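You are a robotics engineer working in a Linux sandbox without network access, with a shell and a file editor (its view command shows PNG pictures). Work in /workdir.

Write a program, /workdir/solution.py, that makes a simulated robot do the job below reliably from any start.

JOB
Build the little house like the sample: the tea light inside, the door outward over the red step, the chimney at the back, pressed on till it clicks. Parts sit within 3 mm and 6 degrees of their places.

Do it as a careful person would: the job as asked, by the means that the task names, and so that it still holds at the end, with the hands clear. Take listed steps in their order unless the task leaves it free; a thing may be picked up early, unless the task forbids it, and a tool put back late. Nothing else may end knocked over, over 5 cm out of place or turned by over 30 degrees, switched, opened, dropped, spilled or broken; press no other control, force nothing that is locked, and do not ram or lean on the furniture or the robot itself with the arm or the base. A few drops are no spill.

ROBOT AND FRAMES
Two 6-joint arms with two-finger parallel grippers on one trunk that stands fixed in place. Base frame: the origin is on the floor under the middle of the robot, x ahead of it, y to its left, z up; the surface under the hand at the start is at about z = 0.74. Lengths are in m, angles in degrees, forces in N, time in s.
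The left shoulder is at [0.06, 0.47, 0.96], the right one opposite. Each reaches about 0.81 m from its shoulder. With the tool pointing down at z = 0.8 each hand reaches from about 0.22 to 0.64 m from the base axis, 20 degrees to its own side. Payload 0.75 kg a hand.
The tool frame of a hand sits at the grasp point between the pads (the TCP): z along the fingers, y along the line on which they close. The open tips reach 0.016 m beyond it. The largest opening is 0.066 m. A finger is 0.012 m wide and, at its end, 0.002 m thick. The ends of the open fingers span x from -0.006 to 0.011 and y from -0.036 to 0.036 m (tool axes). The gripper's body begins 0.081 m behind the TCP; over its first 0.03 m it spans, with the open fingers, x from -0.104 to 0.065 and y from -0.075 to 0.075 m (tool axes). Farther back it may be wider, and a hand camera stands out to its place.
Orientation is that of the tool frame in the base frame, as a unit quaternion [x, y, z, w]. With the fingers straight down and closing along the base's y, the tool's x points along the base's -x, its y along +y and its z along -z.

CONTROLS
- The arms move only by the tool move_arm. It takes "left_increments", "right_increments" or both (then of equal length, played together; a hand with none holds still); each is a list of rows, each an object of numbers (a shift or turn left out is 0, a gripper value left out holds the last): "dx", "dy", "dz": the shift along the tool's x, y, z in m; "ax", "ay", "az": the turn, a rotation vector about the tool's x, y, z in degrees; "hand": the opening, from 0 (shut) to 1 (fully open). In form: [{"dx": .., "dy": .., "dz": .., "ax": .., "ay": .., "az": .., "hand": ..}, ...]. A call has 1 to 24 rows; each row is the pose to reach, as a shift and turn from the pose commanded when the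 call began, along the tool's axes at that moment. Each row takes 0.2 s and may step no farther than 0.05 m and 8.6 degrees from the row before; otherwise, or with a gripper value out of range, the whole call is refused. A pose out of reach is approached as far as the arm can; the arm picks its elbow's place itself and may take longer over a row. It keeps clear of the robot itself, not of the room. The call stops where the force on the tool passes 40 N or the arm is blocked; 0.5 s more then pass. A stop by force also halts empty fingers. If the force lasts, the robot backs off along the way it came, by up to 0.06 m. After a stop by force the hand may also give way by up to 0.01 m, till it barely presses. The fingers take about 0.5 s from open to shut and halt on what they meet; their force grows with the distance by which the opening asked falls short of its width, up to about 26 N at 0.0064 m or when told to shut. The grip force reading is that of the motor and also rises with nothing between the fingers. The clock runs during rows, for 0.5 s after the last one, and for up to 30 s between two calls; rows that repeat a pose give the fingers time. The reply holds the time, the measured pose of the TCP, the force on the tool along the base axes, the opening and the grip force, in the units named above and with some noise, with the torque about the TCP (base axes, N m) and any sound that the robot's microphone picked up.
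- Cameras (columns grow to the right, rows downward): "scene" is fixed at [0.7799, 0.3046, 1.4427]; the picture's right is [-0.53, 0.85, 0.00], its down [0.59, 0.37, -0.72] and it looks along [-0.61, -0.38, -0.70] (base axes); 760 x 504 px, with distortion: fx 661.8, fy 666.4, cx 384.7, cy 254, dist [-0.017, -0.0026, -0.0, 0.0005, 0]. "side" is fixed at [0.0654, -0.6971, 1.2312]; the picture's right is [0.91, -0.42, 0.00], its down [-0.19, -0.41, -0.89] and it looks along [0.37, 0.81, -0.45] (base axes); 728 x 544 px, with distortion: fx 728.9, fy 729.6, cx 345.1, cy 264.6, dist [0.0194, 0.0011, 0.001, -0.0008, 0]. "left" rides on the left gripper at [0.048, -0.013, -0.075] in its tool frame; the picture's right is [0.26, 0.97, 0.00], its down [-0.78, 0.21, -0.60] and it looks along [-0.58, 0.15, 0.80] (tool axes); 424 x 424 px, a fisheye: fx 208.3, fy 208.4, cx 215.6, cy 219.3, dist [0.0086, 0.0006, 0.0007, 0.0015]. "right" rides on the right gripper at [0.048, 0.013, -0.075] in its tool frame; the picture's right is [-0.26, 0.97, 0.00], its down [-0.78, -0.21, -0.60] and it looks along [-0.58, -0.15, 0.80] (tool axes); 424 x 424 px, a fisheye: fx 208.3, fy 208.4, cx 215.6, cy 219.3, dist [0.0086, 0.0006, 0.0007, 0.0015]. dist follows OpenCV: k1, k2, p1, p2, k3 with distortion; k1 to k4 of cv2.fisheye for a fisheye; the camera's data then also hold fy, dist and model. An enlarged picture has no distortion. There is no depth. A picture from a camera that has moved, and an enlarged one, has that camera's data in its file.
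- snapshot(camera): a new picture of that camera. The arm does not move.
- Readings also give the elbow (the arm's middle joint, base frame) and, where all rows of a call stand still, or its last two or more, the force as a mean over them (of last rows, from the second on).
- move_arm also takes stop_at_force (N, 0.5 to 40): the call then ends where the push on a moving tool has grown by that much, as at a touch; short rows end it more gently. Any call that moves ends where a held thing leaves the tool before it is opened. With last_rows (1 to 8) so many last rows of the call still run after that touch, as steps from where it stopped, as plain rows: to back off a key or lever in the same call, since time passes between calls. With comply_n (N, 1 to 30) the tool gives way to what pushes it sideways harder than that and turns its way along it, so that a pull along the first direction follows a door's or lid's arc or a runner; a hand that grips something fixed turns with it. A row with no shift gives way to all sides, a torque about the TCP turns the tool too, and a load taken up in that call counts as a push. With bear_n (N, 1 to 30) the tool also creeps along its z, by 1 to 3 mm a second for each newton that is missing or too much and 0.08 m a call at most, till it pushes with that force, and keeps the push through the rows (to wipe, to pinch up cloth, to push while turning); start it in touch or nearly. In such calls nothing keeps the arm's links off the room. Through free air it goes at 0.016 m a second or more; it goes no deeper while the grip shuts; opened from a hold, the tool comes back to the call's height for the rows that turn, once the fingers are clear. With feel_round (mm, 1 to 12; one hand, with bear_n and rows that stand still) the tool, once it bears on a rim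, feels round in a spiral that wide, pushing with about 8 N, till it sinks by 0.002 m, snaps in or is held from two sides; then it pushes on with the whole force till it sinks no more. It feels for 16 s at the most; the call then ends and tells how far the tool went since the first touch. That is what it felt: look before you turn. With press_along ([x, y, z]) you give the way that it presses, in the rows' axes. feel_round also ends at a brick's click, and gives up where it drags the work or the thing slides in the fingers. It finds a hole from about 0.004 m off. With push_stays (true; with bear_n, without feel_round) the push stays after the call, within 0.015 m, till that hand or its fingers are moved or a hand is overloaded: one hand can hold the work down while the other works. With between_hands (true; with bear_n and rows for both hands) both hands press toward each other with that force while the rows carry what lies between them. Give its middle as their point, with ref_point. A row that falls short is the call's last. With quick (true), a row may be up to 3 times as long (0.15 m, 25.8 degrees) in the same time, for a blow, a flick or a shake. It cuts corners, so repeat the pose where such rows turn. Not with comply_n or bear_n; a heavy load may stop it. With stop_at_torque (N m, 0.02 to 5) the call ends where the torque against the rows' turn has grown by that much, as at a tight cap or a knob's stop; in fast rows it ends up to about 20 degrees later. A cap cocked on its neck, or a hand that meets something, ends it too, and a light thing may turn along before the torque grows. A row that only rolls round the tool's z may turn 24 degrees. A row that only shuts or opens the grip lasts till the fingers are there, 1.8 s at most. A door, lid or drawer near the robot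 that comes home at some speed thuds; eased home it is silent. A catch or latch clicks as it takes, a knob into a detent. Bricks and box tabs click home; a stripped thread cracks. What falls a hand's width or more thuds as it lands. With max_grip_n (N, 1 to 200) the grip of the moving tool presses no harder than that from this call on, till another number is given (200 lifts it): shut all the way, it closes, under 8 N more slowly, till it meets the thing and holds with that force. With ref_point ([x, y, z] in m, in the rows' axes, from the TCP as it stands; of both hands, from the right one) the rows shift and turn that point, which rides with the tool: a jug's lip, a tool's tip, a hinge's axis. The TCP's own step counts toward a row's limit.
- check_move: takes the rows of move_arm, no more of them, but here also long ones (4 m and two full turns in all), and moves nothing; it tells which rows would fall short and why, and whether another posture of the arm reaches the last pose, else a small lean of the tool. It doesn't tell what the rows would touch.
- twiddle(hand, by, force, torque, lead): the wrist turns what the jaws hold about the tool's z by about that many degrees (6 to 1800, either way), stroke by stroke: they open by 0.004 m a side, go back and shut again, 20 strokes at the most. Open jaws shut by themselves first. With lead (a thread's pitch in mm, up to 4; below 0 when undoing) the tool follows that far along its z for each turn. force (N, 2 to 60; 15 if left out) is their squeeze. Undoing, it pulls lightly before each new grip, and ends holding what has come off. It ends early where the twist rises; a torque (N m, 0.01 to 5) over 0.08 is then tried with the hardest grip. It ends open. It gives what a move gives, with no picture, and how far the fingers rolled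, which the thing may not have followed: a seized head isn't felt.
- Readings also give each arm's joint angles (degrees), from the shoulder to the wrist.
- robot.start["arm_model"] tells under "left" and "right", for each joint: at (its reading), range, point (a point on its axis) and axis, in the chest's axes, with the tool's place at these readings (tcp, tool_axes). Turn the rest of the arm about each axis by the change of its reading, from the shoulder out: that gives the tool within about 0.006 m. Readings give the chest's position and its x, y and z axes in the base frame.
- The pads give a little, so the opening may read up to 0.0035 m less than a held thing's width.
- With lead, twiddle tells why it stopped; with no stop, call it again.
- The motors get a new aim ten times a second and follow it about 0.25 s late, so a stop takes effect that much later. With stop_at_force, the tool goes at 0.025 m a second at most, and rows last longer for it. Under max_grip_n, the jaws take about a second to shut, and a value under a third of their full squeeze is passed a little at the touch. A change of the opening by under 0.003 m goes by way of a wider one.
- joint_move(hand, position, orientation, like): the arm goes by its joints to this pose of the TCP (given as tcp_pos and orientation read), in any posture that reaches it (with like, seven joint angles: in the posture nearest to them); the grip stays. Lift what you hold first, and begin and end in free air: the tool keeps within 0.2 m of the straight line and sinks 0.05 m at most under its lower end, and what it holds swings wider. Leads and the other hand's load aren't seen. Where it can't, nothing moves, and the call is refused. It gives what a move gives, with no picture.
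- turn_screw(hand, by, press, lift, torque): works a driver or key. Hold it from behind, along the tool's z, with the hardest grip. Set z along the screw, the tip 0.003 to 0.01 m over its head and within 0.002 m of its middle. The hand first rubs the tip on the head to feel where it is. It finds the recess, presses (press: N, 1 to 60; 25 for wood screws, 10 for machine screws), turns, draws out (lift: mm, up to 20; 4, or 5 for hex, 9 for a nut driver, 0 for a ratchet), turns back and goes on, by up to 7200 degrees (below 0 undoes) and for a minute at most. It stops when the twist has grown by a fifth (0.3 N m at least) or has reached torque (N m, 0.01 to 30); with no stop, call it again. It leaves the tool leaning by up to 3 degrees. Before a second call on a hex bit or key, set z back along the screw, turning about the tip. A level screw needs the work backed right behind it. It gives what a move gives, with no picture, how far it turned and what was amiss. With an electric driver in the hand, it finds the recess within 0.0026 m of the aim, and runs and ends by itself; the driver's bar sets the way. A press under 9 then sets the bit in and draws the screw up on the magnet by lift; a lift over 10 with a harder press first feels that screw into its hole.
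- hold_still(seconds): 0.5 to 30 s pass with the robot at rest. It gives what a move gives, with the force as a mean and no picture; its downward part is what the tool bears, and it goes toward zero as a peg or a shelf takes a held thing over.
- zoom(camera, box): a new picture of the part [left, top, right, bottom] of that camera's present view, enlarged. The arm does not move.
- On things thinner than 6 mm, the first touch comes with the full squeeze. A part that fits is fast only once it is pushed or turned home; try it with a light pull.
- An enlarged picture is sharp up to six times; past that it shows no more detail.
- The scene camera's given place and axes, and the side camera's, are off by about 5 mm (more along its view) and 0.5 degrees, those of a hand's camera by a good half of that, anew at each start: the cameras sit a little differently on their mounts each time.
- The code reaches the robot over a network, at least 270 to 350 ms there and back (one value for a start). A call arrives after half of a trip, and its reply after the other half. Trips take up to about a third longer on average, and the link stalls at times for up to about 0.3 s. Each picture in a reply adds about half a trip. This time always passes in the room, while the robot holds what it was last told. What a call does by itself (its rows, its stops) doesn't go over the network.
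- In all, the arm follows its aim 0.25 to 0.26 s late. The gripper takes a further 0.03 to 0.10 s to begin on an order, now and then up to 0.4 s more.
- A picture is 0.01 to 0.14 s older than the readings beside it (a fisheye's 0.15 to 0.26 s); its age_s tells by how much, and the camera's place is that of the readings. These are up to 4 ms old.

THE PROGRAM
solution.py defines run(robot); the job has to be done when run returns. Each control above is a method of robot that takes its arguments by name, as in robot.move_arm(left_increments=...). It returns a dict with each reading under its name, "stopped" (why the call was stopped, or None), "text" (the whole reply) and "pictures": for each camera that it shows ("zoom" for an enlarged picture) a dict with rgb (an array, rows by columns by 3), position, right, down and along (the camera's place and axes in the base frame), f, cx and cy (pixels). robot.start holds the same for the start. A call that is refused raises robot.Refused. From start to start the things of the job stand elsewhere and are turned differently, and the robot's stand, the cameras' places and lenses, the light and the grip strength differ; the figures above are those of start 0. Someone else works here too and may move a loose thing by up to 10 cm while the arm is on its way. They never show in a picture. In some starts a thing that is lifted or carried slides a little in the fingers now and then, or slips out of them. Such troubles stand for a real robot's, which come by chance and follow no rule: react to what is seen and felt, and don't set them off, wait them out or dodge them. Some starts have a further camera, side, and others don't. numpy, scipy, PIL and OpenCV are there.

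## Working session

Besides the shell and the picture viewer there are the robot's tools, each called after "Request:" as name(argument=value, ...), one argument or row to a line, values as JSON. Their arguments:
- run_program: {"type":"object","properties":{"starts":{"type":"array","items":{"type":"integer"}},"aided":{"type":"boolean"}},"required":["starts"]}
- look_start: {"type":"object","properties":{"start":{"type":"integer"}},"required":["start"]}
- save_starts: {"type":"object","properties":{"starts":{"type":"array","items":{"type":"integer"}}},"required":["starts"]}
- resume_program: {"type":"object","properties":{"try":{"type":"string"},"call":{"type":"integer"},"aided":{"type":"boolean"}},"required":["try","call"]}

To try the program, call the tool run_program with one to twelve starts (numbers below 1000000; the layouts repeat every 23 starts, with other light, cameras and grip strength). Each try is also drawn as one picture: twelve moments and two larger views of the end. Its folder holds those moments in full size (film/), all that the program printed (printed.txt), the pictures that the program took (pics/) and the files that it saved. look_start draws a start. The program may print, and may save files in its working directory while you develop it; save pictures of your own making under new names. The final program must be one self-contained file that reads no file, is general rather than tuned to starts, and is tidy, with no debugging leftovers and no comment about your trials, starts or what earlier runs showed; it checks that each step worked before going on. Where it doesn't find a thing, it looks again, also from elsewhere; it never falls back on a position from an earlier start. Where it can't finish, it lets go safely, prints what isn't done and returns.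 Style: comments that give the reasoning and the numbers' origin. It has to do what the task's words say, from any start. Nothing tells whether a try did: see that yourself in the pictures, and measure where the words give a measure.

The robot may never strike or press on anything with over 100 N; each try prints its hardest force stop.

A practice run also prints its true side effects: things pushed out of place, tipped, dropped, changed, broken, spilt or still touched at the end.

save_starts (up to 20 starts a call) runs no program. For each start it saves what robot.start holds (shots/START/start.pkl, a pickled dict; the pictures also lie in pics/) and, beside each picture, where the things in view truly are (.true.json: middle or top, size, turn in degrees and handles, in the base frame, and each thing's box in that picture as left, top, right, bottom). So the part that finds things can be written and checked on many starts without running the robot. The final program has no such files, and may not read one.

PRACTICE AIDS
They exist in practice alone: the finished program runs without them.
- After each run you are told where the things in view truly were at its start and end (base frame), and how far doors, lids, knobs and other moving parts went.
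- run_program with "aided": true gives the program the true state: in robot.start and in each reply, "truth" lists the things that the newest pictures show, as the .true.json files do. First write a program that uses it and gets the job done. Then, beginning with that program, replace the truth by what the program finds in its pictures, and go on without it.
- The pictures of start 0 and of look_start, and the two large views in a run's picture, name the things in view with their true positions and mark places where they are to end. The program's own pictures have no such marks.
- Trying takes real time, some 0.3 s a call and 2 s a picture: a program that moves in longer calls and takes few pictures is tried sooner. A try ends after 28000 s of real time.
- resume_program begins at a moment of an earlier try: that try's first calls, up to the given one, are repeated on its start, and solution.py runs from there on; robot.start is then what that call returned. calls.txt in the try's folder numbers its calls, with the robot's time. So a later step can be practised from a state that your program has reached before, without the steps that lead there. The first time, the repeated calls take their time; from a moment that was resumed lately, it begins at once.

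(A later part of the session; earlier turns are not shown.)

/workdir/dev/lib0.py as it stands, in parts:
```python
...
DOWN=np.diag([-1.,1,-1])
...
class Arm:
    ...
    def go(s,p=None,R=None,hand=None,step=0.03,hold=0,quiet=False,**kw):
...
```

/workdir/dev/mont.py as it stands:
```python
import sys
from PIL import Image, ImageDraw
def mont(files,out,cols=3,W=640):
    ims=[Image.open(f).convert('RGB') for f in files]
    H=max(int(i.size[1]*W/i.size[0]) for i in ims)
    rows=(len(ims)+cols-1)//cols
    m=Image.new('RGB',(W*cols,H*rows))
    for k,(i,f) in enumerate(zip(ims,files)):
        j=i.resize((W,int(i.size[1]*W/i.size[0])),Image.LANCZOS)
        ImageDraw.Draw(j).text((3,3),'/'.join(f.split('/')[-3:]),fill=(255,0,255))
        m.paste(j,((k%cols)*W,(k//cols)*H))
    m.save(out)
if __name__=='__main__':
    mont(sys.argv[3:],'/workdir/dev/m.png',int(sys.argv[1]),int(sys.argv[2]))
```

```bash
cd /workdir; d=$(ls -d runs/* | tail -1); cut -c1-900 $d/printed.txt; ls $d/pics/*png; python3 dev/mont.py 3 600 $(ls $d/pics/*.png | grep -v 000_ | head -12)
```

```text
right t 2.5 cmd [ 0.433 -0.13   0.93 ] err [-0.2 -3.2 -0.6] [-0.6  0.2  0.3] F [-4.6, -3.7, -1.6] w 0.0659 0.0 [42.2, 31.9, 0.0, 68.4, -0.3, 80.3, 41.9] None
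time_s: 2.5
left_tcp_pos: [0.3494, 0.0437, 0.9544]
left_orientation: [0.002, 1.0, 0.01, -0.008]
left_wrist_force: [0.0, -0.1, -0.6]
left_moment: [0.0, -0.02, 0.0]
left_grip_width: 0.0658
left_grasp_force: 0.1
left_joint angles: [55.8, 35.0, 0.0, 58.4, 0.1, 88.1, 55.5]
left_elbow: [0.1846, 0.2864, 1.1731]
right_tcp_pos: [0.4328, -0.1332, 0.9294]
right_orientation: [-0.003, 1.0, -0.005, -0.002]
right_wrist_force: [-4.6, -3.7, -1.6]
right_moment: [0.03, 0.03, 0.04]
right_grip_width: 0.0659
right_grasp_force: 0.0
right_joint angles: [42.2, 31.9, 0.0, 68.4, -0.3, 80.3, 41.9]
right_elbow: [0.2143, -0.3294, 1.1821]
right joints allow a turn about the tool's z of: [130.0, -210.0]
chest position: [-0.0003, 0.0002, 0.96]
chest axes: [[1.0, 0.0, 0.0], [0.0, 1.0, 0.0], [0.0, 0.0, 1.0]]
{'stopped': None, 'time_s': 2.5, 'left_tcp_pos': [0.3494, 0.0437, 0.9544], 'left_orientation': [0.002, 1.0, 0.01, -0.008], 'left_wrist_force': [0.0, -0.1, -0.6], 'left_moment': [0.0, -0.02, 0.0], 'left_grip_width': 0.0658, 'left_grasp_force': 0.1, 'left_joint angles': [55.8, 35.0, 0.0, 58.4, 0.1, 88.1, 55.5], 'left_elbow': [0.1846, 0.2864, 1.1731], 'right_tcp_pos': [0.4328, -0.1332, 0.9294], 'right_orientation': [-0.003, 1.0, -0.005, -0.002], 'right_wrist_force': [-4.6, -3.7, -1.6], 'right_moment': [0.03, 0.03, 0.04], 'right_grip_width': 0.0659, 'right_grasp_force': 0.0, 'right_joint angles': [42.2, 31.9, 0.0, 68.4, -0.3, 80.3, 41.9], 'right_elbow': [0.2143, -0.3294, 1.1821], "right joints allow a turn about the tool's z of": [130.0, -210.0], 'chest position': [-0.0003, 0.0002, 0.96], 'chest axes': [[1.0, 0.0, 0.0], [0.0, 1.0, 0.0], [0.0, 0.0, 1.0]]} dict_keys([]) True
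taken dict_keys(['stopped', 'text', 'taken', 'truth', 'pictures'])
1.54 times; it has an f, cx and cy of its own dict_keys(['stopped', 'text', '1.54 times; it has an f, cx and cy of its own', 'truth', 'pictures']) {'position': array([ 0.386 , -0.1199,  1.0047]), 'right': array([ 0.2529,  0.9675, -0.0085]), 'down': array([ 0.7776, -0.1979,  0.5969]), 'along': array([ 0.5758, -0.1576, -0.8022]), 'f': 321.0, 'cx': 213.3, 'cy': 290.5, 'age_s': 0.238, 'rgb': (424, 424, 3)}
right t 5.3 cmd [ 0.433 -0.13   0.83 ] err [4.9 1.1 5.3] [ 0.1 -0.8  0.1] F [0.7, 0.2, 1.3] w 0.0659 0.0 [42.2, 38.4, 0.0, 75.7, -0.5, 65.2, 42.3] None
{'position': array([ 0.3892, -0.117 ,  0.9088]), 'right': array([0.2554, 0.9668, 0.0075]), 'down': array([ 0.7666, -0.2072,  0.6078]), 'along': array([ 0.5892, -0.1495, -0.794 ]), 'f': 208.3, 'cx': 215.6, 'cy': 219.3, 'fy': 208.4, 'dist': array([0.0086, 0.0006, 0.0007, 0.0015]), 'model': 'fisheye', 'age_s': 0.226, 'rgb': (424, 424, 3)}
0.47 times; it has an f, cx and cy of its own {'position': array([ 0.3891, -0.1171,  0.9087]), 'right': array([0.2554, 0.9668, 0.0072]), 'down': array([ 0.7667, -0.2071,  0.6077]), 'along': array([ 0.589 , -0.1497, -0.7941]), 'f': 98.9, 'cx': 211.8, 'cy': 211.8, 'age_s': 0.232, 'rgb': (424, 424, 3)}
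2.18 times; it has an f, cx and cy of its own {'position': array([ 0.3891, -0.1171,  0.9085]), 'right': array([0.2554, 0.9668, 0.0069]), 'down': array([ 0.7669, -0.207 ,  0.6075]), 'along': array([ 0.5888, -0.1499, -0.7943]), 'f': 454.5, 'cx': 261.1, 'cy': 466.1, 'age_s': 0.234, 'rgb': (424, 424, 3)}
right t 8.3 cmd [ 0.433 -0.13   0.83 ] err [4.8 0.3 2.6] [-0.1 -0.8  0.1] F [1.5, 0.8, 0.3] w 0.0 25.3 [42.2, 38.6, 0.0, 76.0, -0.7, 64.9, 42.3] None
right t 11.5 cmd [ 0.434 -0.13   0.83 ] err [3.3 0.1 2.2] [-0.2 -0.8  0.1] F [-1.8, -1.5, 0.7] w 0.0 25.7 [42.3, 38.6, 0.0, 76.1, -0.7, 64.9, 42.4] None
right t 12.6 cmd [ 0.435 -0.13   0.83 ] err [ 2.  -0.1  2.1] [-0.3 -0.7  0.1] F [-0.8, -1.2, 0.3] w 0.0 25.5 [42.3, 38.7, 0.0, 76.1, -0.7, 65.0, 42.4] None
right t 13.6 cmd [ 0.436 -0.13   0.83 ] err [ 0.9 -0.8  1.3] [-0.5 -0.5  0.1] F [-3.2, -2.0, -0.6] w 0.0 25.9 [42.3, 38.7, 0.0, 76.0, -0.7, 65.1, 42.4] None
right t 14.7 cmd [ 0.437 -0.13   0.83 ] err [-0.5 -1.1  0.7] [-0.6 -0.5  0.1] F [-3.6, -3.2, 0.4] w 0.0 25.6 [42.2, 38.9, 0.0, 75.9, -0.7, 65.3, 42.4] None
right t 15.7 cmd [ 0.438 -0.13   0.83 ] err [-1.1 -0.6  1.1] [-0.6 -0.5  0.1] F [-3.9, -3.3, 0.9] w 0.0 26.1 [42.2, 38.9, 0.0, 75.7, -0.7, 65.5, 42.4] None
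right t 16.8 cmd [ 0.439 -0.13   0.83 ] err [-1.6 -0.3  0.7] [-0.6 -0.5  0.1] F [-4.4, -3.2, -0.3] w 0.0 25.8 [42.2, 39.1, 0.0, 75.5, -0.7, 65.5, 42.4] None
right t 17.9 cmd [ 0.438 -0.13   0.83 ] err [-0.4 -0.2  1. ] [-0.6 -0.5  0.1] F [-3.1, -1.9, 0.1] w 0.0 26.0 [42.2, 39.1, 0.0, 75.5, -0.7, 65.5, 42.4] None
right t 18.9 cmd [ 0.437 -0.13   0.83 ] err [ 0.9 -0.1  1. ] [-0.6 -0.5  0.1] F [-1.3, -0.8, 0.8] w 0.0 26.2 [42.2, 39.1, 0.0, 75.4, -0.7, 65.5, 42.4] None
right t 20.0 cmd [ 0.436 -0.13   0.83 ] err [2.6 0.6 0.9] [-0.3 -0.6  0.1] F [0.4, 0.5, 0.9] w 0.0 26.1 [42.2, 39.1, 0.0, 75.4, -0.7, 65.3, 42.4] None
right t 21.1 cmd [ 0.435 -0.13   0.83 ] err [3.3 0.4 0.1] [-0.3 -0.6  0.1] F [1.7, 1.4, 0.3] w 0.0 25.2 [42.2, 39.1, 0.0, 75.6, -0.7, 65.1, 42.4] None
right t 22.2 cmd [ 0.434 -0.13   0.83 ] err [ 3.9 -0.3 -0.6] [-0.5 -0.6  0.1] F [2.4, 0.9, 0.0] w 0.0 25.9 [42.2, 39.1, 0.0, 75.7, -0.7, 65.0, 42.4] None
right t 23.2 cmd [ 0.433 -0.13   0.83 ] err [ 3.8 -0.9 -2.5] [-0.5 -0.5  0.1] F [2.9, 2.7, -0.4] w 0.0 25.7 [42.2, 39.1, 0.0, 76.1, -0.7, 64.8, 42.4] None
right t 24.3 cmd [ 0.432 -0.13   0.83 ] err [ 3.8 -2.2 -4.1] [-0.6 -0.3  0.1] F [3.4, 1.6, -0.4] w 0.0 25.8 [42.2, 39.1, 0.0, 76.5, -0.7, 64.6, 42.4] None
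right t 25.3 cmd [ 0.431 -0.13   0.83 ] err [ 3.9 -2.9 -5. ] [-0.7 -0.2  0.1] F [2.7, 1.4, -1.2] w 0.0 25.6 [42.2, 39.1, 0.0, 76.7, -0.7, 64.6, 42.4] None
right t 26.4 cmd [ 0.43 -0.13  0.83] err [ 4.4 -2.9 -5. ] [-0.7 -0.1  0.1] F [2.4, 1.4, -0.6] w 0.0 25.4 [42.2, 39.1, 0.0, 76.7, -0.6, 64.7, 42.4] None
right t 27.4 cmd [ 0.429 -0.13   0.83 ] err [ 4.8 -3.2 -5.7] [-0.8  0.   0.1] F [4.1, 2.1, -1.2] w 0.0 25.7 [42.3, 39.1, 0.0, 76.9, -0.6, 64.6, 42.4] None
right t 28.5 cmd [ 0.428 -0.13   0.83 ] err [ 4.7 -3.9 -7.3] [-0.9  0.1  0.1] F [4.9, 3.1, -0.8] w 0.0 25.4 [42.3, 39.1, 0.0, 77.2, -0.6, 64.4, 42.4] None
right t 29.7 cmd [ 0.427 -0.13   0.83 ] err [ 4.4 -4.5 -7.9] [-1.   0.2  0.1] F [3.9, 3.1, -1.3] w 0.0 25.3 [42.3, 39.0, 0.0, 77.5, -0.6, 64.3, 42.5] None
right t 30.9 cmd [ 0.428 -0.13   0.83 ] err [ 3.  -4.6 -8. ] [-1.   0.3  0.1] F [1.7, 1.4, -0.8] w 0.0 25.7 [42.3, 39.0, 0.0, 77.6, -0.6, 64.3, 42.5] None
right t 32.0 cmd [ 0.429 -0.13   0.83 ] err [ 2.  -4.5 -7.9] [-1.   0.2  0.1] F [1.7, 1.3, -0.6] w 0.0 25.5 [42.3, 39.0, 0.0, 77.6, -0.6, 64.3, 42.5] None
right t 33.0 cmd [ 0.43 -0.13  0.83] err [ 0.9 -4.5 -7.7] [-1.   0.2  0.1] F [-0.4, -0.1, -0.8] w 0.0 26.0 [42.3, 39.0, 0.0, 77.6, -0.6, 64.3, 42.5] None
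right t 34.1 cmd [ 0.431 -0.13   0.83 ] err [ 0.  -4.6 -7.6] [-1.   0.3  0.1] F [-1.7, -1.5, -0.4] w 0.0 25.8 [42.3, 39.0, 0.0, 77.5, -0.6, 64.5, 42.5] None
right t 35.1 cmd [ 0.432 -0.13   0.83 ] err [-1.  -4.5 -6.9] [-1.   0.3  0.1] F [-2.4, -2.4, -0.8] w 0.0 25.6 [42.4, 38.9, 0.0, 77.4, -0.6, 64.6, 42.5] None
right t 36.2 cmd [ 0.433 -0.13   0.83 ] err [-0.8 -3.4 -4.8] [-0.9  0.2  0.1] F [-2.6, -2.1, -0.4] w 0.0 25.5 [42.3, 38.9, 0.0, 76.9, -0.6, 64.9, 42.5] None
right t 37.3 cmd [ 0.433 -0.129  0.83 ] err [ 0.  -3.3 -3.6] [-0.8  0.1  0.1] F [-2.1, -3.0, -1.6] w 0.0 25.6 [42.3, 38.9, 0.0, 76.7, -0.6, 65.0, 42.5] None
right t 38.3 cmd [ 0.433 -0.128  0.83 ] err [ 0.7 -4.  -2.7] [-0.8  0.   0.1] F [-1.9, -2.9, -0.3] w 0.0 25.9 [42.4, 38.9, 0.0, 76.5, -0.6, 65.1, 42.5] None
right t 39.5 cmd [ 0.433 -0.127  0.83 ] err [ 0.9 -4.6 -1.5] [-0.7  0.   0.1] F [-2.0, -2.5, -0.1] w 0.0 26.2 [42.4, 38.9, 0.0, 76.3, -0.6, 65.3, 42.5] None
right t 40.6 cmd [ 0.433 -0.126  0.83 ] err [ 2.  -4.8  0. ] [-0.7 -0.1  0.1] F [-3.7, -2.8, 0.3] w 0.0 25.7 [42.4, 38.9, 0.0, 76.0, -0.6, 65.5, 42.5] None
right t 41.6 cmd [ 0.433 -0.125  0.83 ] err [ 2.3 -5.   0.5] [-0.6 -0.2  0.1] F [-3.0, -3.1, 0.1] w 0.0 25.7 [42.4, 39.0, 0.0, 75.8, -0.6, 65.5, 42.5] None
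right t 42.7 cmd [ 0.433 -0.124  0.83 ] err [ 2.7 -4.7  1. ] [-0.6 -0.2  0.1] F [-2.6, -3.2, -0.3] w 0.0 25.1 [42.5, 39.1, 0.0, 75.5, -0.6, 65.7, 42.6] None
right t 43.7 cmd [ 0.433 -0.125  0.83 ] err [ 3.  -3.2  1. ] [-0.5 -0.3  0.1] F [-1.4, -1.4, 0.6] w 0.0 25.5 [42.5, 39.1, 0.0, 75.4, -0.6, 65.6, 42.6] None
right t 44.8 cmd [ 0.433 -0.126  0.83 ] err [ 2.9 -2.4  0.9] [-0.5 -0.3  0.1] F [-1.3, -0.1, 0.5] w 0.0 25.6 [42.5, 39.1, 0.0, 75.4, -0.6, 65.6, 42.6] None
right t 45.8 cmd [ 0.433 -0.127  0.83 ] err [ 3.3 -1.   0.8] [-0.3 -0.3  0.1] F [1.6, 0.5, 0.2] w 0.0 25.9 [42.5, 39.1, 0.0, 75.4, -0.6, 65.5, 42.6] None
right t 46.9 cmd [ 0.433 -0.128  0.83 ] err [3.5 0.3 0.6] [-0.3 -0.6  0.1] F [1.5, 1.6, 0.7] w 0.0 26.1 [42.5, 39.1, 0.0, 75.4, -0.6, 65.3, 42.6] None
right t 47.9 cmd [ 0.433 -0.129  0.83 ] err [ 2.2  0.2 -1. ] [-0.5 -0.3  0.1] F [1.4, 2.2, -0.7] w 0.0 25.6 [42.5, 39.1, 0.0, 75.8, -0.6, 65.2, 42.6] None
right t 49.0 cmd [ 0.433 -0.13   0.83 ] err [ 1.7  0.4 -2.4] [-0.5 -0.2  0.1] F [1.6, 2.2, 0.9] w 0.0 25.5 [42.5, 39.1, 0.0, 76.1, -0.6, 65.0, 42.6] None
right t 50.1 cmd [ 0.433 -0.131  0.83 ] err [ 1.6  1.2 -2.8] [-0.5 -0.2  0.1] F [2.0, 2.3, 0.3] w 0.0 25.6 [42.5, 39.1, 0.0, 76.2, -0.6, 64.9, 42.6] None
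right t 51.2 cmd [ 0.433 -0.132  0.83 ] err [ 1.2  2.2 -2.8] [-0.6 -0.2  0.1] F [2.1, 2.1, 0.1] w 0.0 26.0 [42.5, 39.1, 0.0, 76.2, -0.6, 64.9, 42.6] None
right t 52.2 cmd [ 0.433 -0.133  0.83 ] err [ 0.5  2.  -4.7] [-0.7 -0.1  0.1] F [3.1, 3.6, -0.6] w 0.0 25.8 [42.5, 39.1, 0.0, 76.6, -0.6, 64.7, 42.6] None
right t 53.4 cmd [ 0.433 -0.134  0.83 ] err [ 0.9  2.  -5.1] [-0.7 -0.1  0.1] F [2.3, 2.0, -0.5] w 0.0 25.1 [42.3, 39.1, 0.0, 76.7, -0.6, 64.6, 42.4] None
right t 54.4 cmd [ 0.433 -0.135  0.83 ] err [ 0.   1.3 -6.6] [-0.8  0.1  0.1] F [3.7, 3.8, -0.7] w 0.0 25.9 [42.2, 39.1, 0.0, 77.1, -0.6, 64.5, 42.3] None
right t 55.5 cmd [ 0.433 -0.136  0.83 ] err [-0.6  1.4 -7.8] [-0.9  0.2  0.1] F [3.2, 2.4, -1.0] w 0.0 25.1 [42.2, 39.1, 0.0, 77.4, -0.6, 64.4, 42.3] None
right t 56.5 cmd [ 0.433 -0.135  0.83 ] err [-0.6  0.3 -7.7] [-0.9  0.2  0.1] F [1.2, 1.4, -1.7] w 0.0 26.2 [42.2, 39.0, 0.0, 77.4, -0.6, 64.4, 42.3] None
right t 57.7 cmd [ 0.433 -0.134  0.83 ] err [-0.6 -0.8 -7.5] [-0.9  0.2  0.1] F [0.7, 0.6, -1.0] w 0.0 25.4 [42.2, 39.0, 0.0, 77.4, -0.6, 64.4, 42.3] None
right t 58.8 cmd [ 0.433 -0.133  0.83 ] err [-1.  -2.3 -7.3] [-1.   0.3  0.1] F [-1.3, -1.2, -0.6] w 0.0 25.8 [42.2, 39.0, 0.0, 77.4, -0.6, 64.6, 42.3] None
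right t 60.0 cmd [ 0.433 -0.132  0.83 ] err [-0.7 -3.  -6.9] [-1.   0.3  0.1] F [-2.2, -2.8, -0.8] w 0.0 25.8 [42.2, 39.0, 0.0, 77.3, -0.6, 64.6, 42.3] None
right t 61.0 cmd [ 0.433 -0.131  0.83 ] err [ 0.1 -3.6 -5.7] [-0.9  0.2  0.1] F [-1.3, -1.9, 0.1] w 0.0 25.8 [42.2, 39.0, 0.0, 77.1, -0.6, 64.8, 42.3] None
right t 62.1 cmd [ 0.433 -0.13   0.83 ] err [ 0.2 -4.4 -5.5] [-0.9  0.2  0.1] F [-2.2, -1.5, -0.9] w 0.0 26.2 [42.2, 39.0, 0.0, 77.0, -0.6, 64.8, 42.3] None
right t 63.2 cmd [ 0.433 -0.13   0.831] err [ 0.2 -4.5 -6.1] [-1.   0.3  0.1] F [-1.8, -2.7, -0.9] w 0.0 26.2 [42.2, 39.0, 0.0, 76.9, -0.6, 65.0, 42.3] None
right t 64.2 cmd [ 0.433 -0.13   0.832] err [ 0.4 -3.9 -5.6] [-0.9  0.2  0.1] F [-1.6, -1.6, 0.0] w 0.0 25.8 [42.2, 39.0, 0.0, 76.7, -0.6, 65.2, 42.3] None
right t 65.3 cmd [ 0.433 -0.13   0.833] err [ 0.3 -4.  -6.4] [-1.   0.3  0.1] F [-1.3, -1.8, -0.4] w 0.0 25.3 [42.2, 39.0, 0.0, 76.7, -0.6, 65.3, 42.3] None
right t 66.4 cmd [ 0.433 -0.13   0.834] err [ 0.  -4.3 -7.2] [-1.1  0.5  0.1] F [-1.3, -1.9, -0.9] w 0.0 25.9 [42.2, 38.9, 0.0, 76.6, -0.6, 65.5, 42.3] None
right t 67.5 cmd [ 0.433 -0.13   0.835] err [ 0.  -4.4 -8.1] [-1.1  0.5  0.1] F [-0.2, -0.3, -1.1] w 0.0 25.7 [42.2, 38.9, 0.0, 76.6, -0.6, 65.6, 42.3] None
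right t 68.5 cmd [ 0.433 -0.13   0.836] err [ 0.1 -4.3 -8.8] [-1.1  0.5  0.1] F [0.4, -0.5, -1.1] w 0.0 25.8 [42.2, 38.9, 0.0, 76.6, -0.6, 65.6, 42.3] None
right t 69.5 cmd [ 0.433 -0.13   0.835] err [ 0.2 -4.2 -7.6] [-1.1  0.5  0.1] F [0.5, -0.2, -1.1] w 0.0 25.7 [42.2, 38.9, 0.0, 76.5, -0.6, 65.6, 42.3] None
right t 70.6 cmd [ 0.433 -0.13   0.834] err [ 0.2 -3.9 -6.4] [-1.1  0.5  0.1] F [0.0, -0.8, -0.5] w 0.0 25.8 [42.2, 38.9, 0.0, 76.5, -0.6, 65.6, 42.3] None
right t 71.7 cmd [ 0.433 -0.13   0.833] err [ 0.5 -3.6 -5.2] [-1.   0.3  0.1] F [-0.7, -1.4, 0.6] w 0.0 26.0 [42.2, 38.9, 0.0, 76.5, -0.6, 65.5, 42.3] None
right t 72.8 cmd [ 0.433 -0.13   0.832] err [ 1.3 -3.  -4.2] [-0.8  0.1  0.1] F [0.2, 0.9, 0.3] w 0.0 26.0 [42.2, 38.9, 0.0, 76.5, -0.5, 65.3, 42.3] None
right t 73.8 cmd [ 0.433 -0.13   0.831] err [ 1.7 -2.7 -3.2] [-0.7  0.   0.1] F [0.4, 0.5, -0.5] w 0.0 26.0 [42.2, 38.9, 0.0, 76.5, -0.5, 65.1, 42.3] None
right t 74.9 cmd [ 0.433 -0.13   0.83 ] err [ 1.8 -2.5 -2.2] [-0.7 -0.1  0.1] F [-0.2, -0.4, -0.4] w 0.0 25.7 [42.2, 38.9, 0.0, 76.5, -0.5, 65.1, 42.3] None
right t 76.0 cmd [ 0.433 -0.13   0.829] err [ 2.  -2.2 -1.1] [-0.6 -0.1  0.1] F [-1.3, 0.2, -0.1] w 0.0 26.1 [42.2, 38.9, 0.0, 76.5, -0.5, 65.0, 42.3] None
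right t 77.0 cmd [ 0.433 -0.13   0.828] err [ 2.8 -1.5 -0.1] [-0.3 -0.3  0.1] F [0.7, 1.0, 1.1] w 0.0 25.3 [42.2, 38.9, 0.0, 76.5, -0.5, 64.7, 42.3] None
right t 78.1 cmd [ 0.433 -0.13   0.827] err [ 3.1 -1.2  0.8] [-0.3 -0.3  0.1] F [0.9, 0.8, 0.5] w 0.0 25.7 [42.2, 38.9, 0.0, 76.5, -0.5, 64.5, 42.3] None
right t 79.2 cmd [ 0.433 -0.13   0.826] err [ 3.2 -1.1  1.6] [-0.3 -0.5  0.1] F [-0.4, -0.3, 0.4] w 0.0 26.4 [42.2, 38.9, 0.0, 76.5, -0.5, 64.4, 42.3] None
right t 80.3 cmd [ 0.433 -0.13   0.825] err [ 3.7 -0.7  2.3] [-0.1 -0.6  0.1] F [1.7, 1.0, 1.1] w 0.0 25.8 [42.2, 38.9, 0.0, 76.6, -0.5, 64.2, 42.3] None
right t 81.3 cmd [ 0.433 -0.13   0.824] err [ 3.5 -0.8  3.1] [-0.2 -0.6  0.1] F [-0.4, 0.3, 0.9] w 0.0 25.7 [42.2, 38.9, 0.0, 76.6, -0.5, 64.2, 42.3] None
right t 82.3 cmd [ 0.433 -0.13   0.825] err [ 3.4 -0.9  1.9] [-0.2 -0.6  0.1] F [0.2, 0.3, 0.5] w 0.0 25.8 [42.2, 38.9, 0.0, 76.6, -0.5, 64.2, 42.3] None
right t 83.4 cmd [ 0.433 -0.13   0.826] err [ 3.3 -1.   0.8] [-0.2 -0.6  0.1] F [-0.2, -0.6, 0.1] w 0.0 26.3 [42.2, 38.9, 0.0, 76.6, -0.5, 64.2, 42.3] None
right t 84.5 cmd [ 0.433 -0.13   0.827] err [ 3.  -1.2 -0.3] [-0.3 -0.3  0.1] F [0.1, 1.0, 0.6] w 0.0 25.9 [42.2, 38.9, 0.0, 76.6, -0.5, 64.3, 42.3] None
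right t 85.7 cmd [ 0.433 -0.13   0.828] err [ 2.5 -1.7 -1.4] [-0.5 -0.3  0.1] F [-0.1, -0.2, -0.1] w 0.0 26.1 [42.2, 38.9, 0.0, 76.7, -0.5, 64.5, 42.3] None
right t 86.8 cmd [ 0.433 -0.13   0.829] err [ 1.6 -2.3 -2.4] [-0.6 -0.1  0.1] F [-0.5, -1.6, -0.5] w 0.0 25.5 [42.2, 38.9, 0.0, 76.7, -0.5, 64.7, 42.3] None
right t 87.8 cmd [ 0.433 -0.13   0.83 ] err [ 1.2 -2.6 -3.3] [-0.7  0.   0.1] F [-0.1, -0.5, -0.8] w 0.0 25.8 [42.2, 38.9, 0.0, 76.6, -0.5, 64.9, 42.3] None
time_s: 90.7
left_tcp_pos: [0.3494, 0.0439, 0.9543]
left_orientation: [0.002, 1.0, 0.01, -0.009]
left_wrist_force: [-0.2, -0.2, 0.6]
left_mean force: [-0.13, 0.14, 0.03]
left_moment: [-0.02, 0.03, 0.02]
left_grip_width: 0.0658
left_grasp_force: 0.0
left_joint angles: [55.7, 35.0, 0.0, 58.4, 0.2, 88.1, 55.5]
left_elbow: [0.1837, 0.2874, 1.1711]
right_tcp_pos: [0.4343, -0.1325, 0.8269]
right_orientation: [-0.001, 1.0, -0.006, 0.0]
right_wrist_force: [-0.3, -0.5, -0.2]
right_mean force: [-0.4, -0.46, -0.27]
right_moment: [0.02, -0.01, 0.01]
right_grip_width: 0.0
right_grasp_force: 25.6
right_joint angles: [42.2, 38.9, 0.0, 76.6, -0.5, 64.9, 42.3]
right_elbow: [0.2337, -0.3116, 1.1547]
chest position: [-0.0003, 0.0002, 0.96]
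chest axes: [[1.0, 0.0, 0.0], [0.0, 1.0, 0.0], [0.0, 0.0, 1.0]]
right hand would fall short: row 2, 3 (row 2: joint 2 at its end (1 is at the shoulder); short by 0.029 m and 0.0 degrees; no clear posture reaches the last pose from here) dict_keys(['stopped', 'text', 'right hand would fall short', 'truth', 'pictures'])
runs/004_start1/pics/000_left.png
runs/004_start1/pics/000_right.png
runs/004_start1/pics/000_scene.png
runs/004_start1/pics/000_side.png
runs/004_start1/pics/002_right.png
runs/004_start1/pics/003_zoom.png
runs/004_start1/pics/006_right.png
runs/004_start1/pics/007_zoom.png
runs/004_start1/pics/008_zoom.png
runs/004_start1/pics/010_right.png
runs/004_start1/pics/011_zoom.png
runs/004_start1/pics/012_zoom.png
runs/004_start1/pics/013_zoom.png
```

View /workdir/dev/m.png

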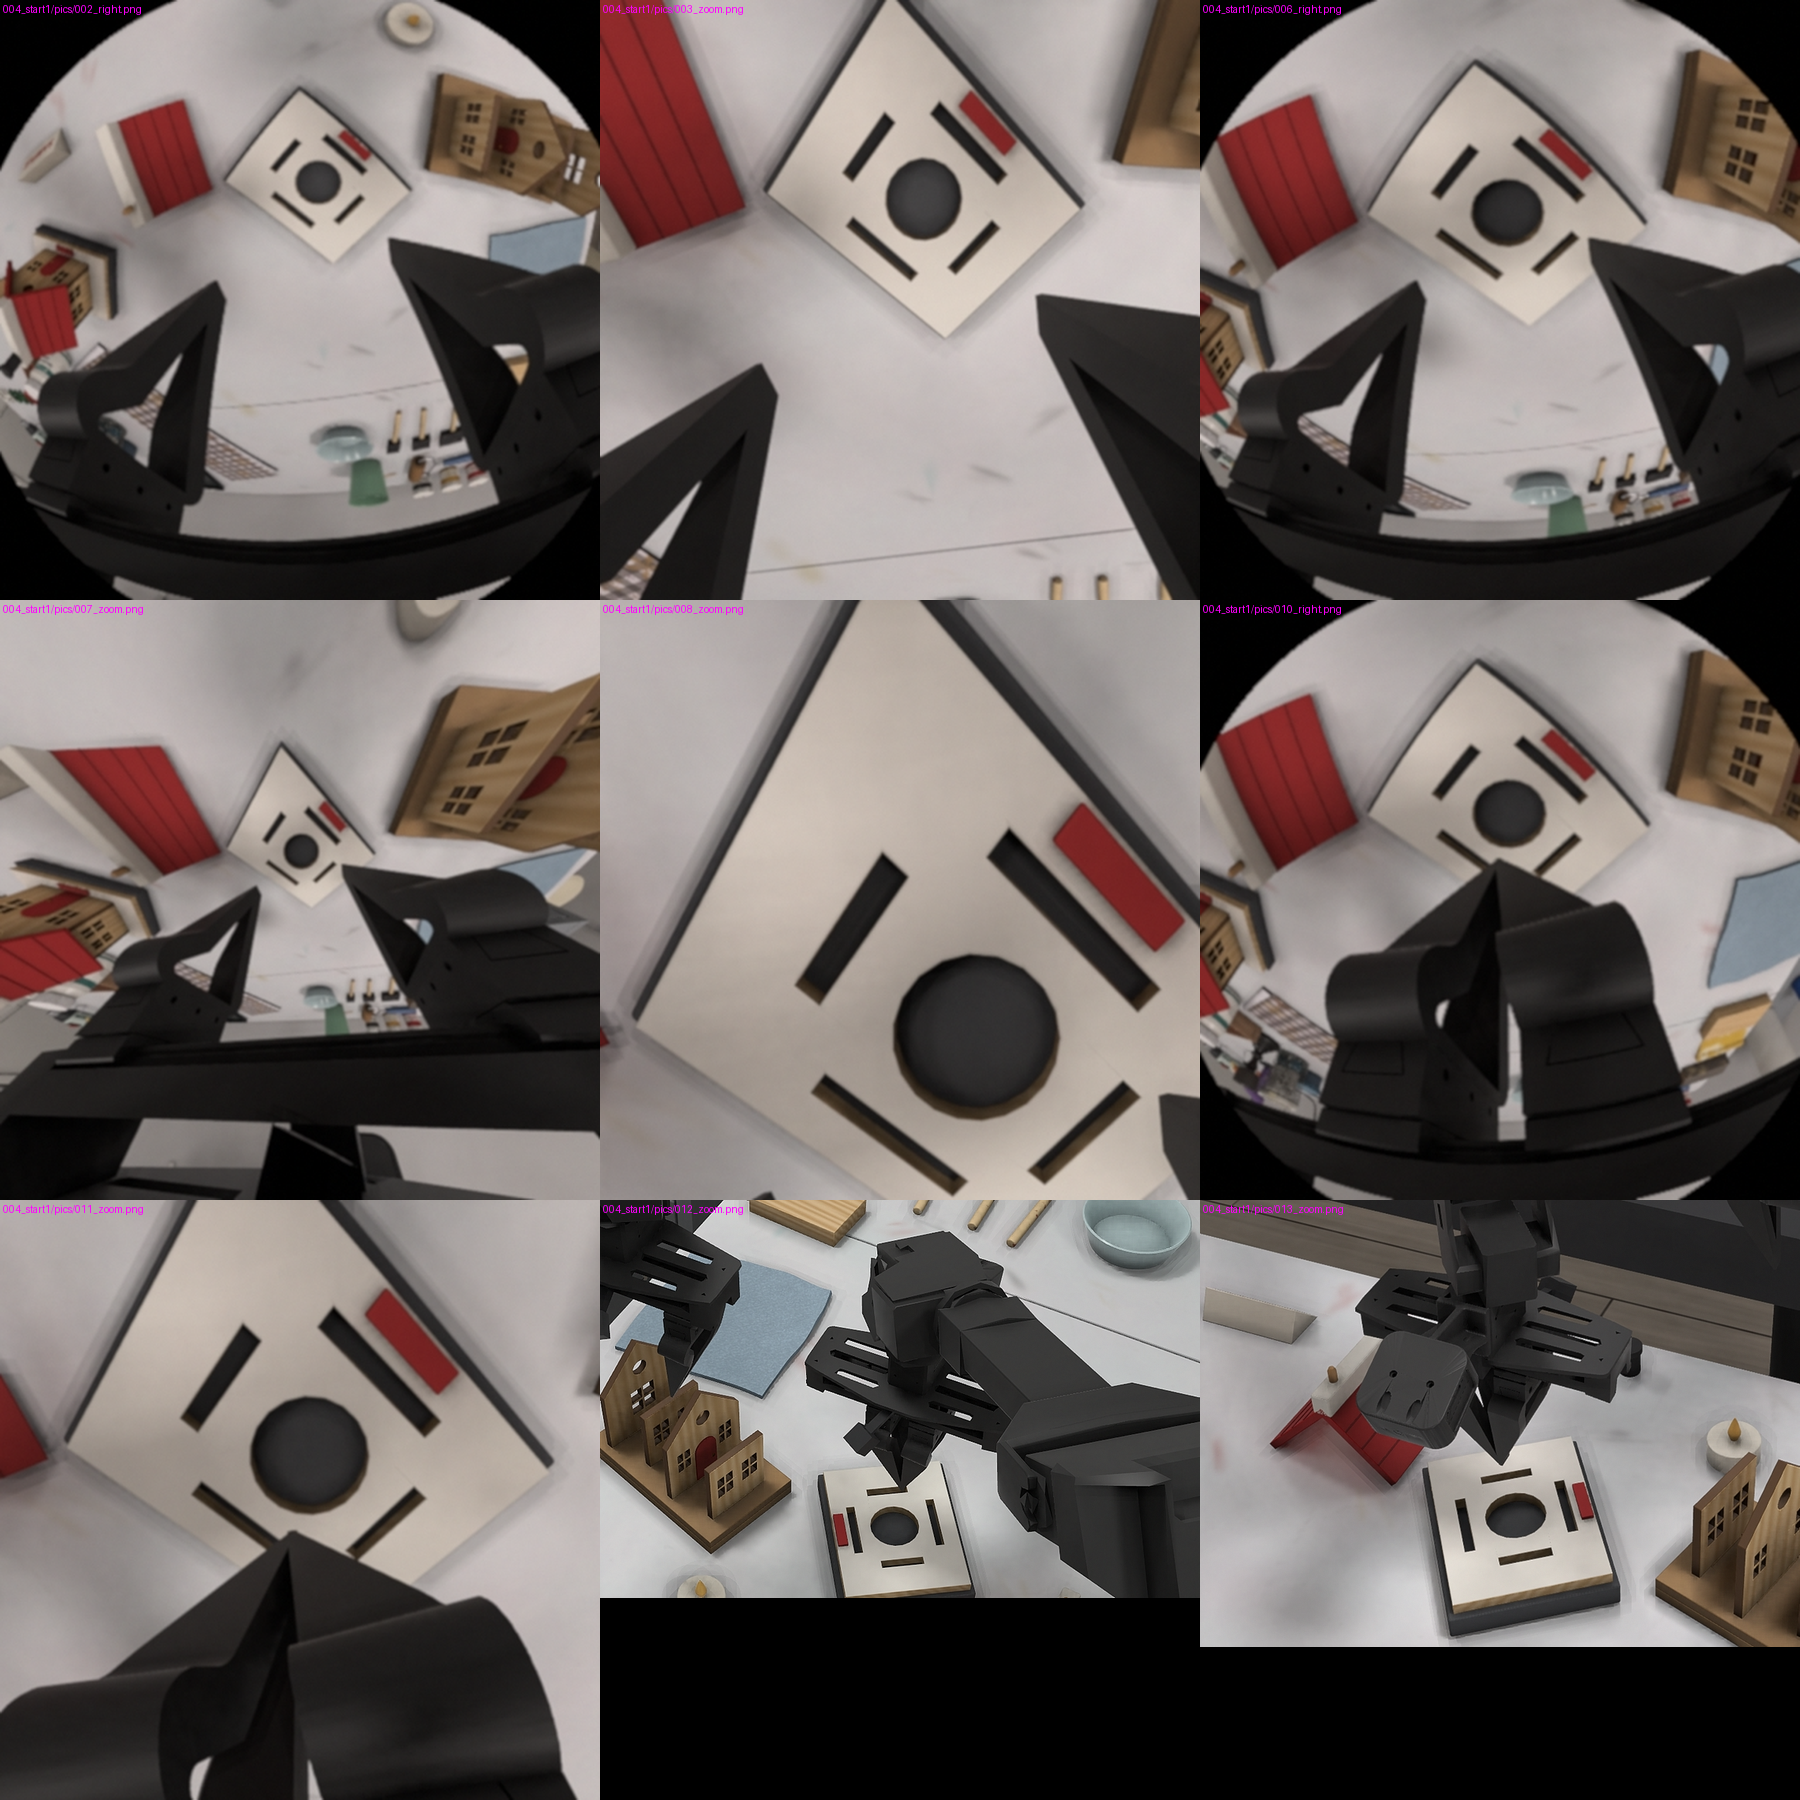

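```bash
cd /workdir; cat dev/lib0.py > solution.py; cat >> solution.py <<'E'
def tr(robot,name):
    o=robot.snapshot(camera='side')
    print([ (t['centre'],t['yaw'],t['tilt']) for t in o['truth'] if t['name']==name])
def run(robot):
    R=Arm(robot,'right');L=Arm(robot,'left')
    R.go([0.433,-0.13,0.83],DOWN,hand=0,quiet=True)
    R.go([0.433,-0.13,0.79],quiet=True)
    for z in [.78,.775,.77,.765]:
        R.go([0.433,-0.13,z],step=0.003)
    print(R.last['truth'][:1])
    R.go([0.433,-0.13,.772],step=0.003)
    for x in np.arange(1,7)*0.02:
        R.go([0.433-x,-0.13,.772],step=0.004,hold=2)
        tr(robot,'house base')
    R.go(R.p+[0.03,0,0.0],quiet=True)
    R.go(R.p+[0,0,0.1],quiet=True)
E
```

```text
(no output)
```

Request:
run_program(
  starts=[1],
  aided=true,
)

```text
start 1: the program ran to its end; ended at 31 s after 21 calls; force stops 0; side effects: none; picture: runs/005_start1/film.png
truly, at the start (base frame, m): house base middle [0.433, -0.13, 0.754], turned -144.0 degrees; battery tea light middle [0.31, -0.027, 0.758], turned -67.0 degrees; door gable middle [0.414, 0.034, 0.801], turned -17.0 degrees; window gable middle [0.436, 0.107, 0.801], turned -17.0 degrees; side wall middle [0.425, 0.07, 0.782], turned -17.0 degrees; side wall middle [0.403, -0.003, 0.782], turned -17.0 degrees; house roof middle [0.372, -0.276, 0.777], turned -91.0 degrees; chimney middle [0.252, -0.126, 0.752], turned 35.0 degrees; parts holder middle [0.419, 0.052, 0.748], turned -107.0 degrees; finished house middle [0.447, -0.451, 0.823], turned -125.0 degrees; sample card middle [0.299, -0.415, 0.752], turned -90.0 degrees; staff middle [0.425, -0.637, 0.817], turned -90.0 degrees; blue rag middle [0.589, 0.116, 0.743], its own corners [[0.507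, 0.186, 0.743], [0.519, 0.039, 0.743], [0.665, 0.047, 0.746], [0.654, 0.194, 0.743]], 100% lying open; decoupage glue jar middle [0.583, -0.652, 0.788], turned -110.0 degrees; nutcracker arm middle [0.425, -0.685, 0.78], turned -90.0 degrees; toy drum middle [0.34, -0.65, 0.752], turned -90.0 degrees
truly, at the end (base frame, m): house base middle [0.352, -0.136, 0.754], turned -150.0 degrees; battery tea light middle [0.31, -0.027, 0.758], turned -67.0 degrees; door gable middle [0.414, 0.034, 0.801], turned -17.0 degrees; window gable middle [0.436, 0.107, 0.801], turned -17.0 degrees; side wall middle [0.425, 0.07, 0.782], turned -17.0 degrees; side wall middle [0.403, -0.003, 0.782], turned -17.0 degrees; house roof middle [0.372, -0.276, 0.777], turned -91.0 degrees; chimney middle [0.252, -0.126, 0.752], turned 35.0 degrees; parts holder middle [0.419, 0.052, 0.748], turned -107.0 degrees; sample card middle [0.299, -0.415, 0.752], turned -90.0 degrees; blue rag middle [0.589, 0.116, 0.743], its own corners [[0.507, 0.186, 0.743], [0.519, 0.039, 0.743], [0.665, 0.047, 0.746], [0.654, 0.194, 0.743]], 100% lying open; finished house middle [0.447, -0.451, 0.823], turned -125.0 degrees
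right t 5.6 cmd [ 0.433 -0.13   0.78 ] err [4.4 0.3 4.7] [ 0.2 -0.8  0.1] F [1.4, 0.1, 1.9] w 0.0 26.5 [42.2, 43.1, 0.0, 77.8, -0.4, 58.5, 42.2] None
right t 6.9 cmd [ 0.433 -0.13   0.775] err [4. 0. 3.] [ 0.  -0.5  0.1] F [-0.7, -1.1, 0.5] w 0.0 25.9 [42.2, 43.8, 0.0, 77.8, -0.4, 58.0, 42.2] None
right t 8.2 cmd [ 0.433 -0.13   0.77 ] err [4.9 0.7 4.8] [ 0.2 -0.8  0.1] F [0.9, 0.2, 1.0] w 0.0 25.8 [42.2, 44.2, 0.0, 77.8, -0.4, 57.3, 42.2] None
right t 9.5 cmd [ 0.433 -0.13   0.765] err [4.9 0.7 9.3] [ 0.2 -0.8  0.1] F [-2.5, -1.8, 9.8] w 0.0 26.2 [42.2, 44.2, 0.0, 77.8, -0.4, 57.2, 42.2] None
[{'name': 'house base', 'centre': [0.433, -0.13, 0.754], 'size': [0.13, 0.104, 0.029], 'yaw': -144.0, 'tilt': 0, 'foot_top_z': [0.74, 0.769]}]
right t 10.9 cmd [ 0.433 -0.13   0.772] err [4.8 0.7 2.4] [ 0.2 -0.8  0.1] F [1.8, 0.5, 3.8] w 0.0 25.1 [42.2, 44.2, 0.0, 77.8, -0.4, 57.2, 42.2] None
right t 13.4 cmd [ 0.413 -0.13   0.772] err [13.7 -4.8  2.7] [ 0.3 -1.3 -0.6] F [5.9, 2.4, 4.8] w 0.0 25.9 [42.7, 42.0, 0.0, 82.3, -0.8, 54.6, 43.7] None
[([0.433, -0.13, 0.754], -144.0, 0)]
right t 16.2 cmd [ 0.393 -0.13   0.772] err [20.1 -8.   3.4] [ 0.3 -1.7 -1.1] F [9.4, 2.4, 3.0] w 0.0 25.7 [43.6, 39.7, 0.0, 86.5, -1.2, 52.3, 45.4] None
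[([0.421, -0.133, 0.754], -145.0, 0)]
right t 19.2 cmd [ 0.373 -0.13   0.772] err [23.5 -8.6  4.2] [ 0.3 -1.9 -1.4] F [10.8, 2.0, 3.6] w 0.0 26.0 [45.0, 37.6, 0.0, 90.5, -1.5, 50.2, 47.3] None
[([0.406, -0.135, 0.754], -146.0, 0)]
right t 22.2 cmd [ 0.353 -0.13   0.772] err [26.1 -8.6  4.8] [ 0.5 -2.2 -1.5] F [10.2, 1.9, 5.7] w 0.0 26.1 [46.6, 35.7, 0.0, 94.2, -1.6, 48.4, 49.1] None
[([0.389, -0.136, 0.754], -147.0, 0)]
right t 25.1 cmd [ 0.333 -0.13   0.772] err [26.4 -8.4  5.3] [ 0.6 -2.2 -1.6] F [10.5, 1.2, 4.7] w 0.0 25.6 [48.5, 33.7, 0.0, 98.0, -1.8, 46.5, 51.2] None
[([0.371, -0.137, 0.754], -148.0, 0)]
right t 27.9 cmd [ 0.313 -0.13   0.772] err [27.1 -6.2  6.1] [ 0.6 -2.3 -1.4] F [10.7, 0.6, 5.0] w 0.0 25.9 [50.6, 32.1, 0.0, 100.9, -1.9, 45.1, 53.3] None
[([0.353, -0.136, 0.754], -150.0, 0)]
```

```bash
cd /workdir; d=$(ls -d runs/* | tail -1); cut -c1-200 $d/printed.txt | head -8; cp $d/film.png dev/m.png
```

```text
right t 5.6 cmd [ 0.433 -0.13   0.78 ] err [4.4 0.3 4.7] [ 0.2 -0.8  0.1] F [1.4, 0.1, 1.9] w 0.0 26.5 [42.2, 43.1, 0.0, 77.8, -0.4, 58.5, 42.2] None
right t 6.9 cmd [ 0.433 -0.13   0.775] err [4. 0. 3.] [ 0.  -0.5  0.1] F [-0.7, -1.1, 0.5] w 0.0 25.9 [42.2, 43.8, 0.0, 77.8, -0.4, 58.0, 42.2] None
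right t 8.2 cmd [ 0.433 -0.13   0.77 ] err [4.9 0.7 4.8] [ 0.2 -0.8  0.1] F [0.9, 0.2, 1.0] w 0.0 25.8 [42.2, 44.2, 0.0, 77.8, -0.4, 57.3, 42.2] None
right t 9.5 cmd [ 0.433 -0.13   0.765] err [4.9 0.7 9.3] [ 0.2 -0.8  0.1] F [-2.5, -1.8, 9.8] w 0.0 26.2 [42.2, 44.2, 0.0, 77.8, -0.4, 57.2, 42.2] None
[{'name': 'house base', 'centre': [0.433, -0.13, 0.754], 'size': [0.13, 0.104, 0.029], 'yaw': -144.0, 'tilt': 0, 'foot_top_z': [0.74, 0.769]}]
right t 10.9 cmd [ 0.433 -0.13   0.772] err [4.8 0.7 2.4] [ 0.2 -0.8  0.1] F [1.8, 0.5, 3.8] w 0.0 25.1 [42.2, 44.2, 0.0, 77.8, -0.4, 57.2, 42.2] None
right t 13.4 cmd [ 0.413 -0.13   0.772] err [13.7 -4.8  2.7] [ 0.3 -1.3 -0.6] F [5.9, 2.4, 4.8] w 0.0 25.9 [42.7, 42.0, 0.0, 82.3, -0.8, 54.6, 43.7] None
[([0.433, -0.13, 0.754], -144.0, 0)]
```

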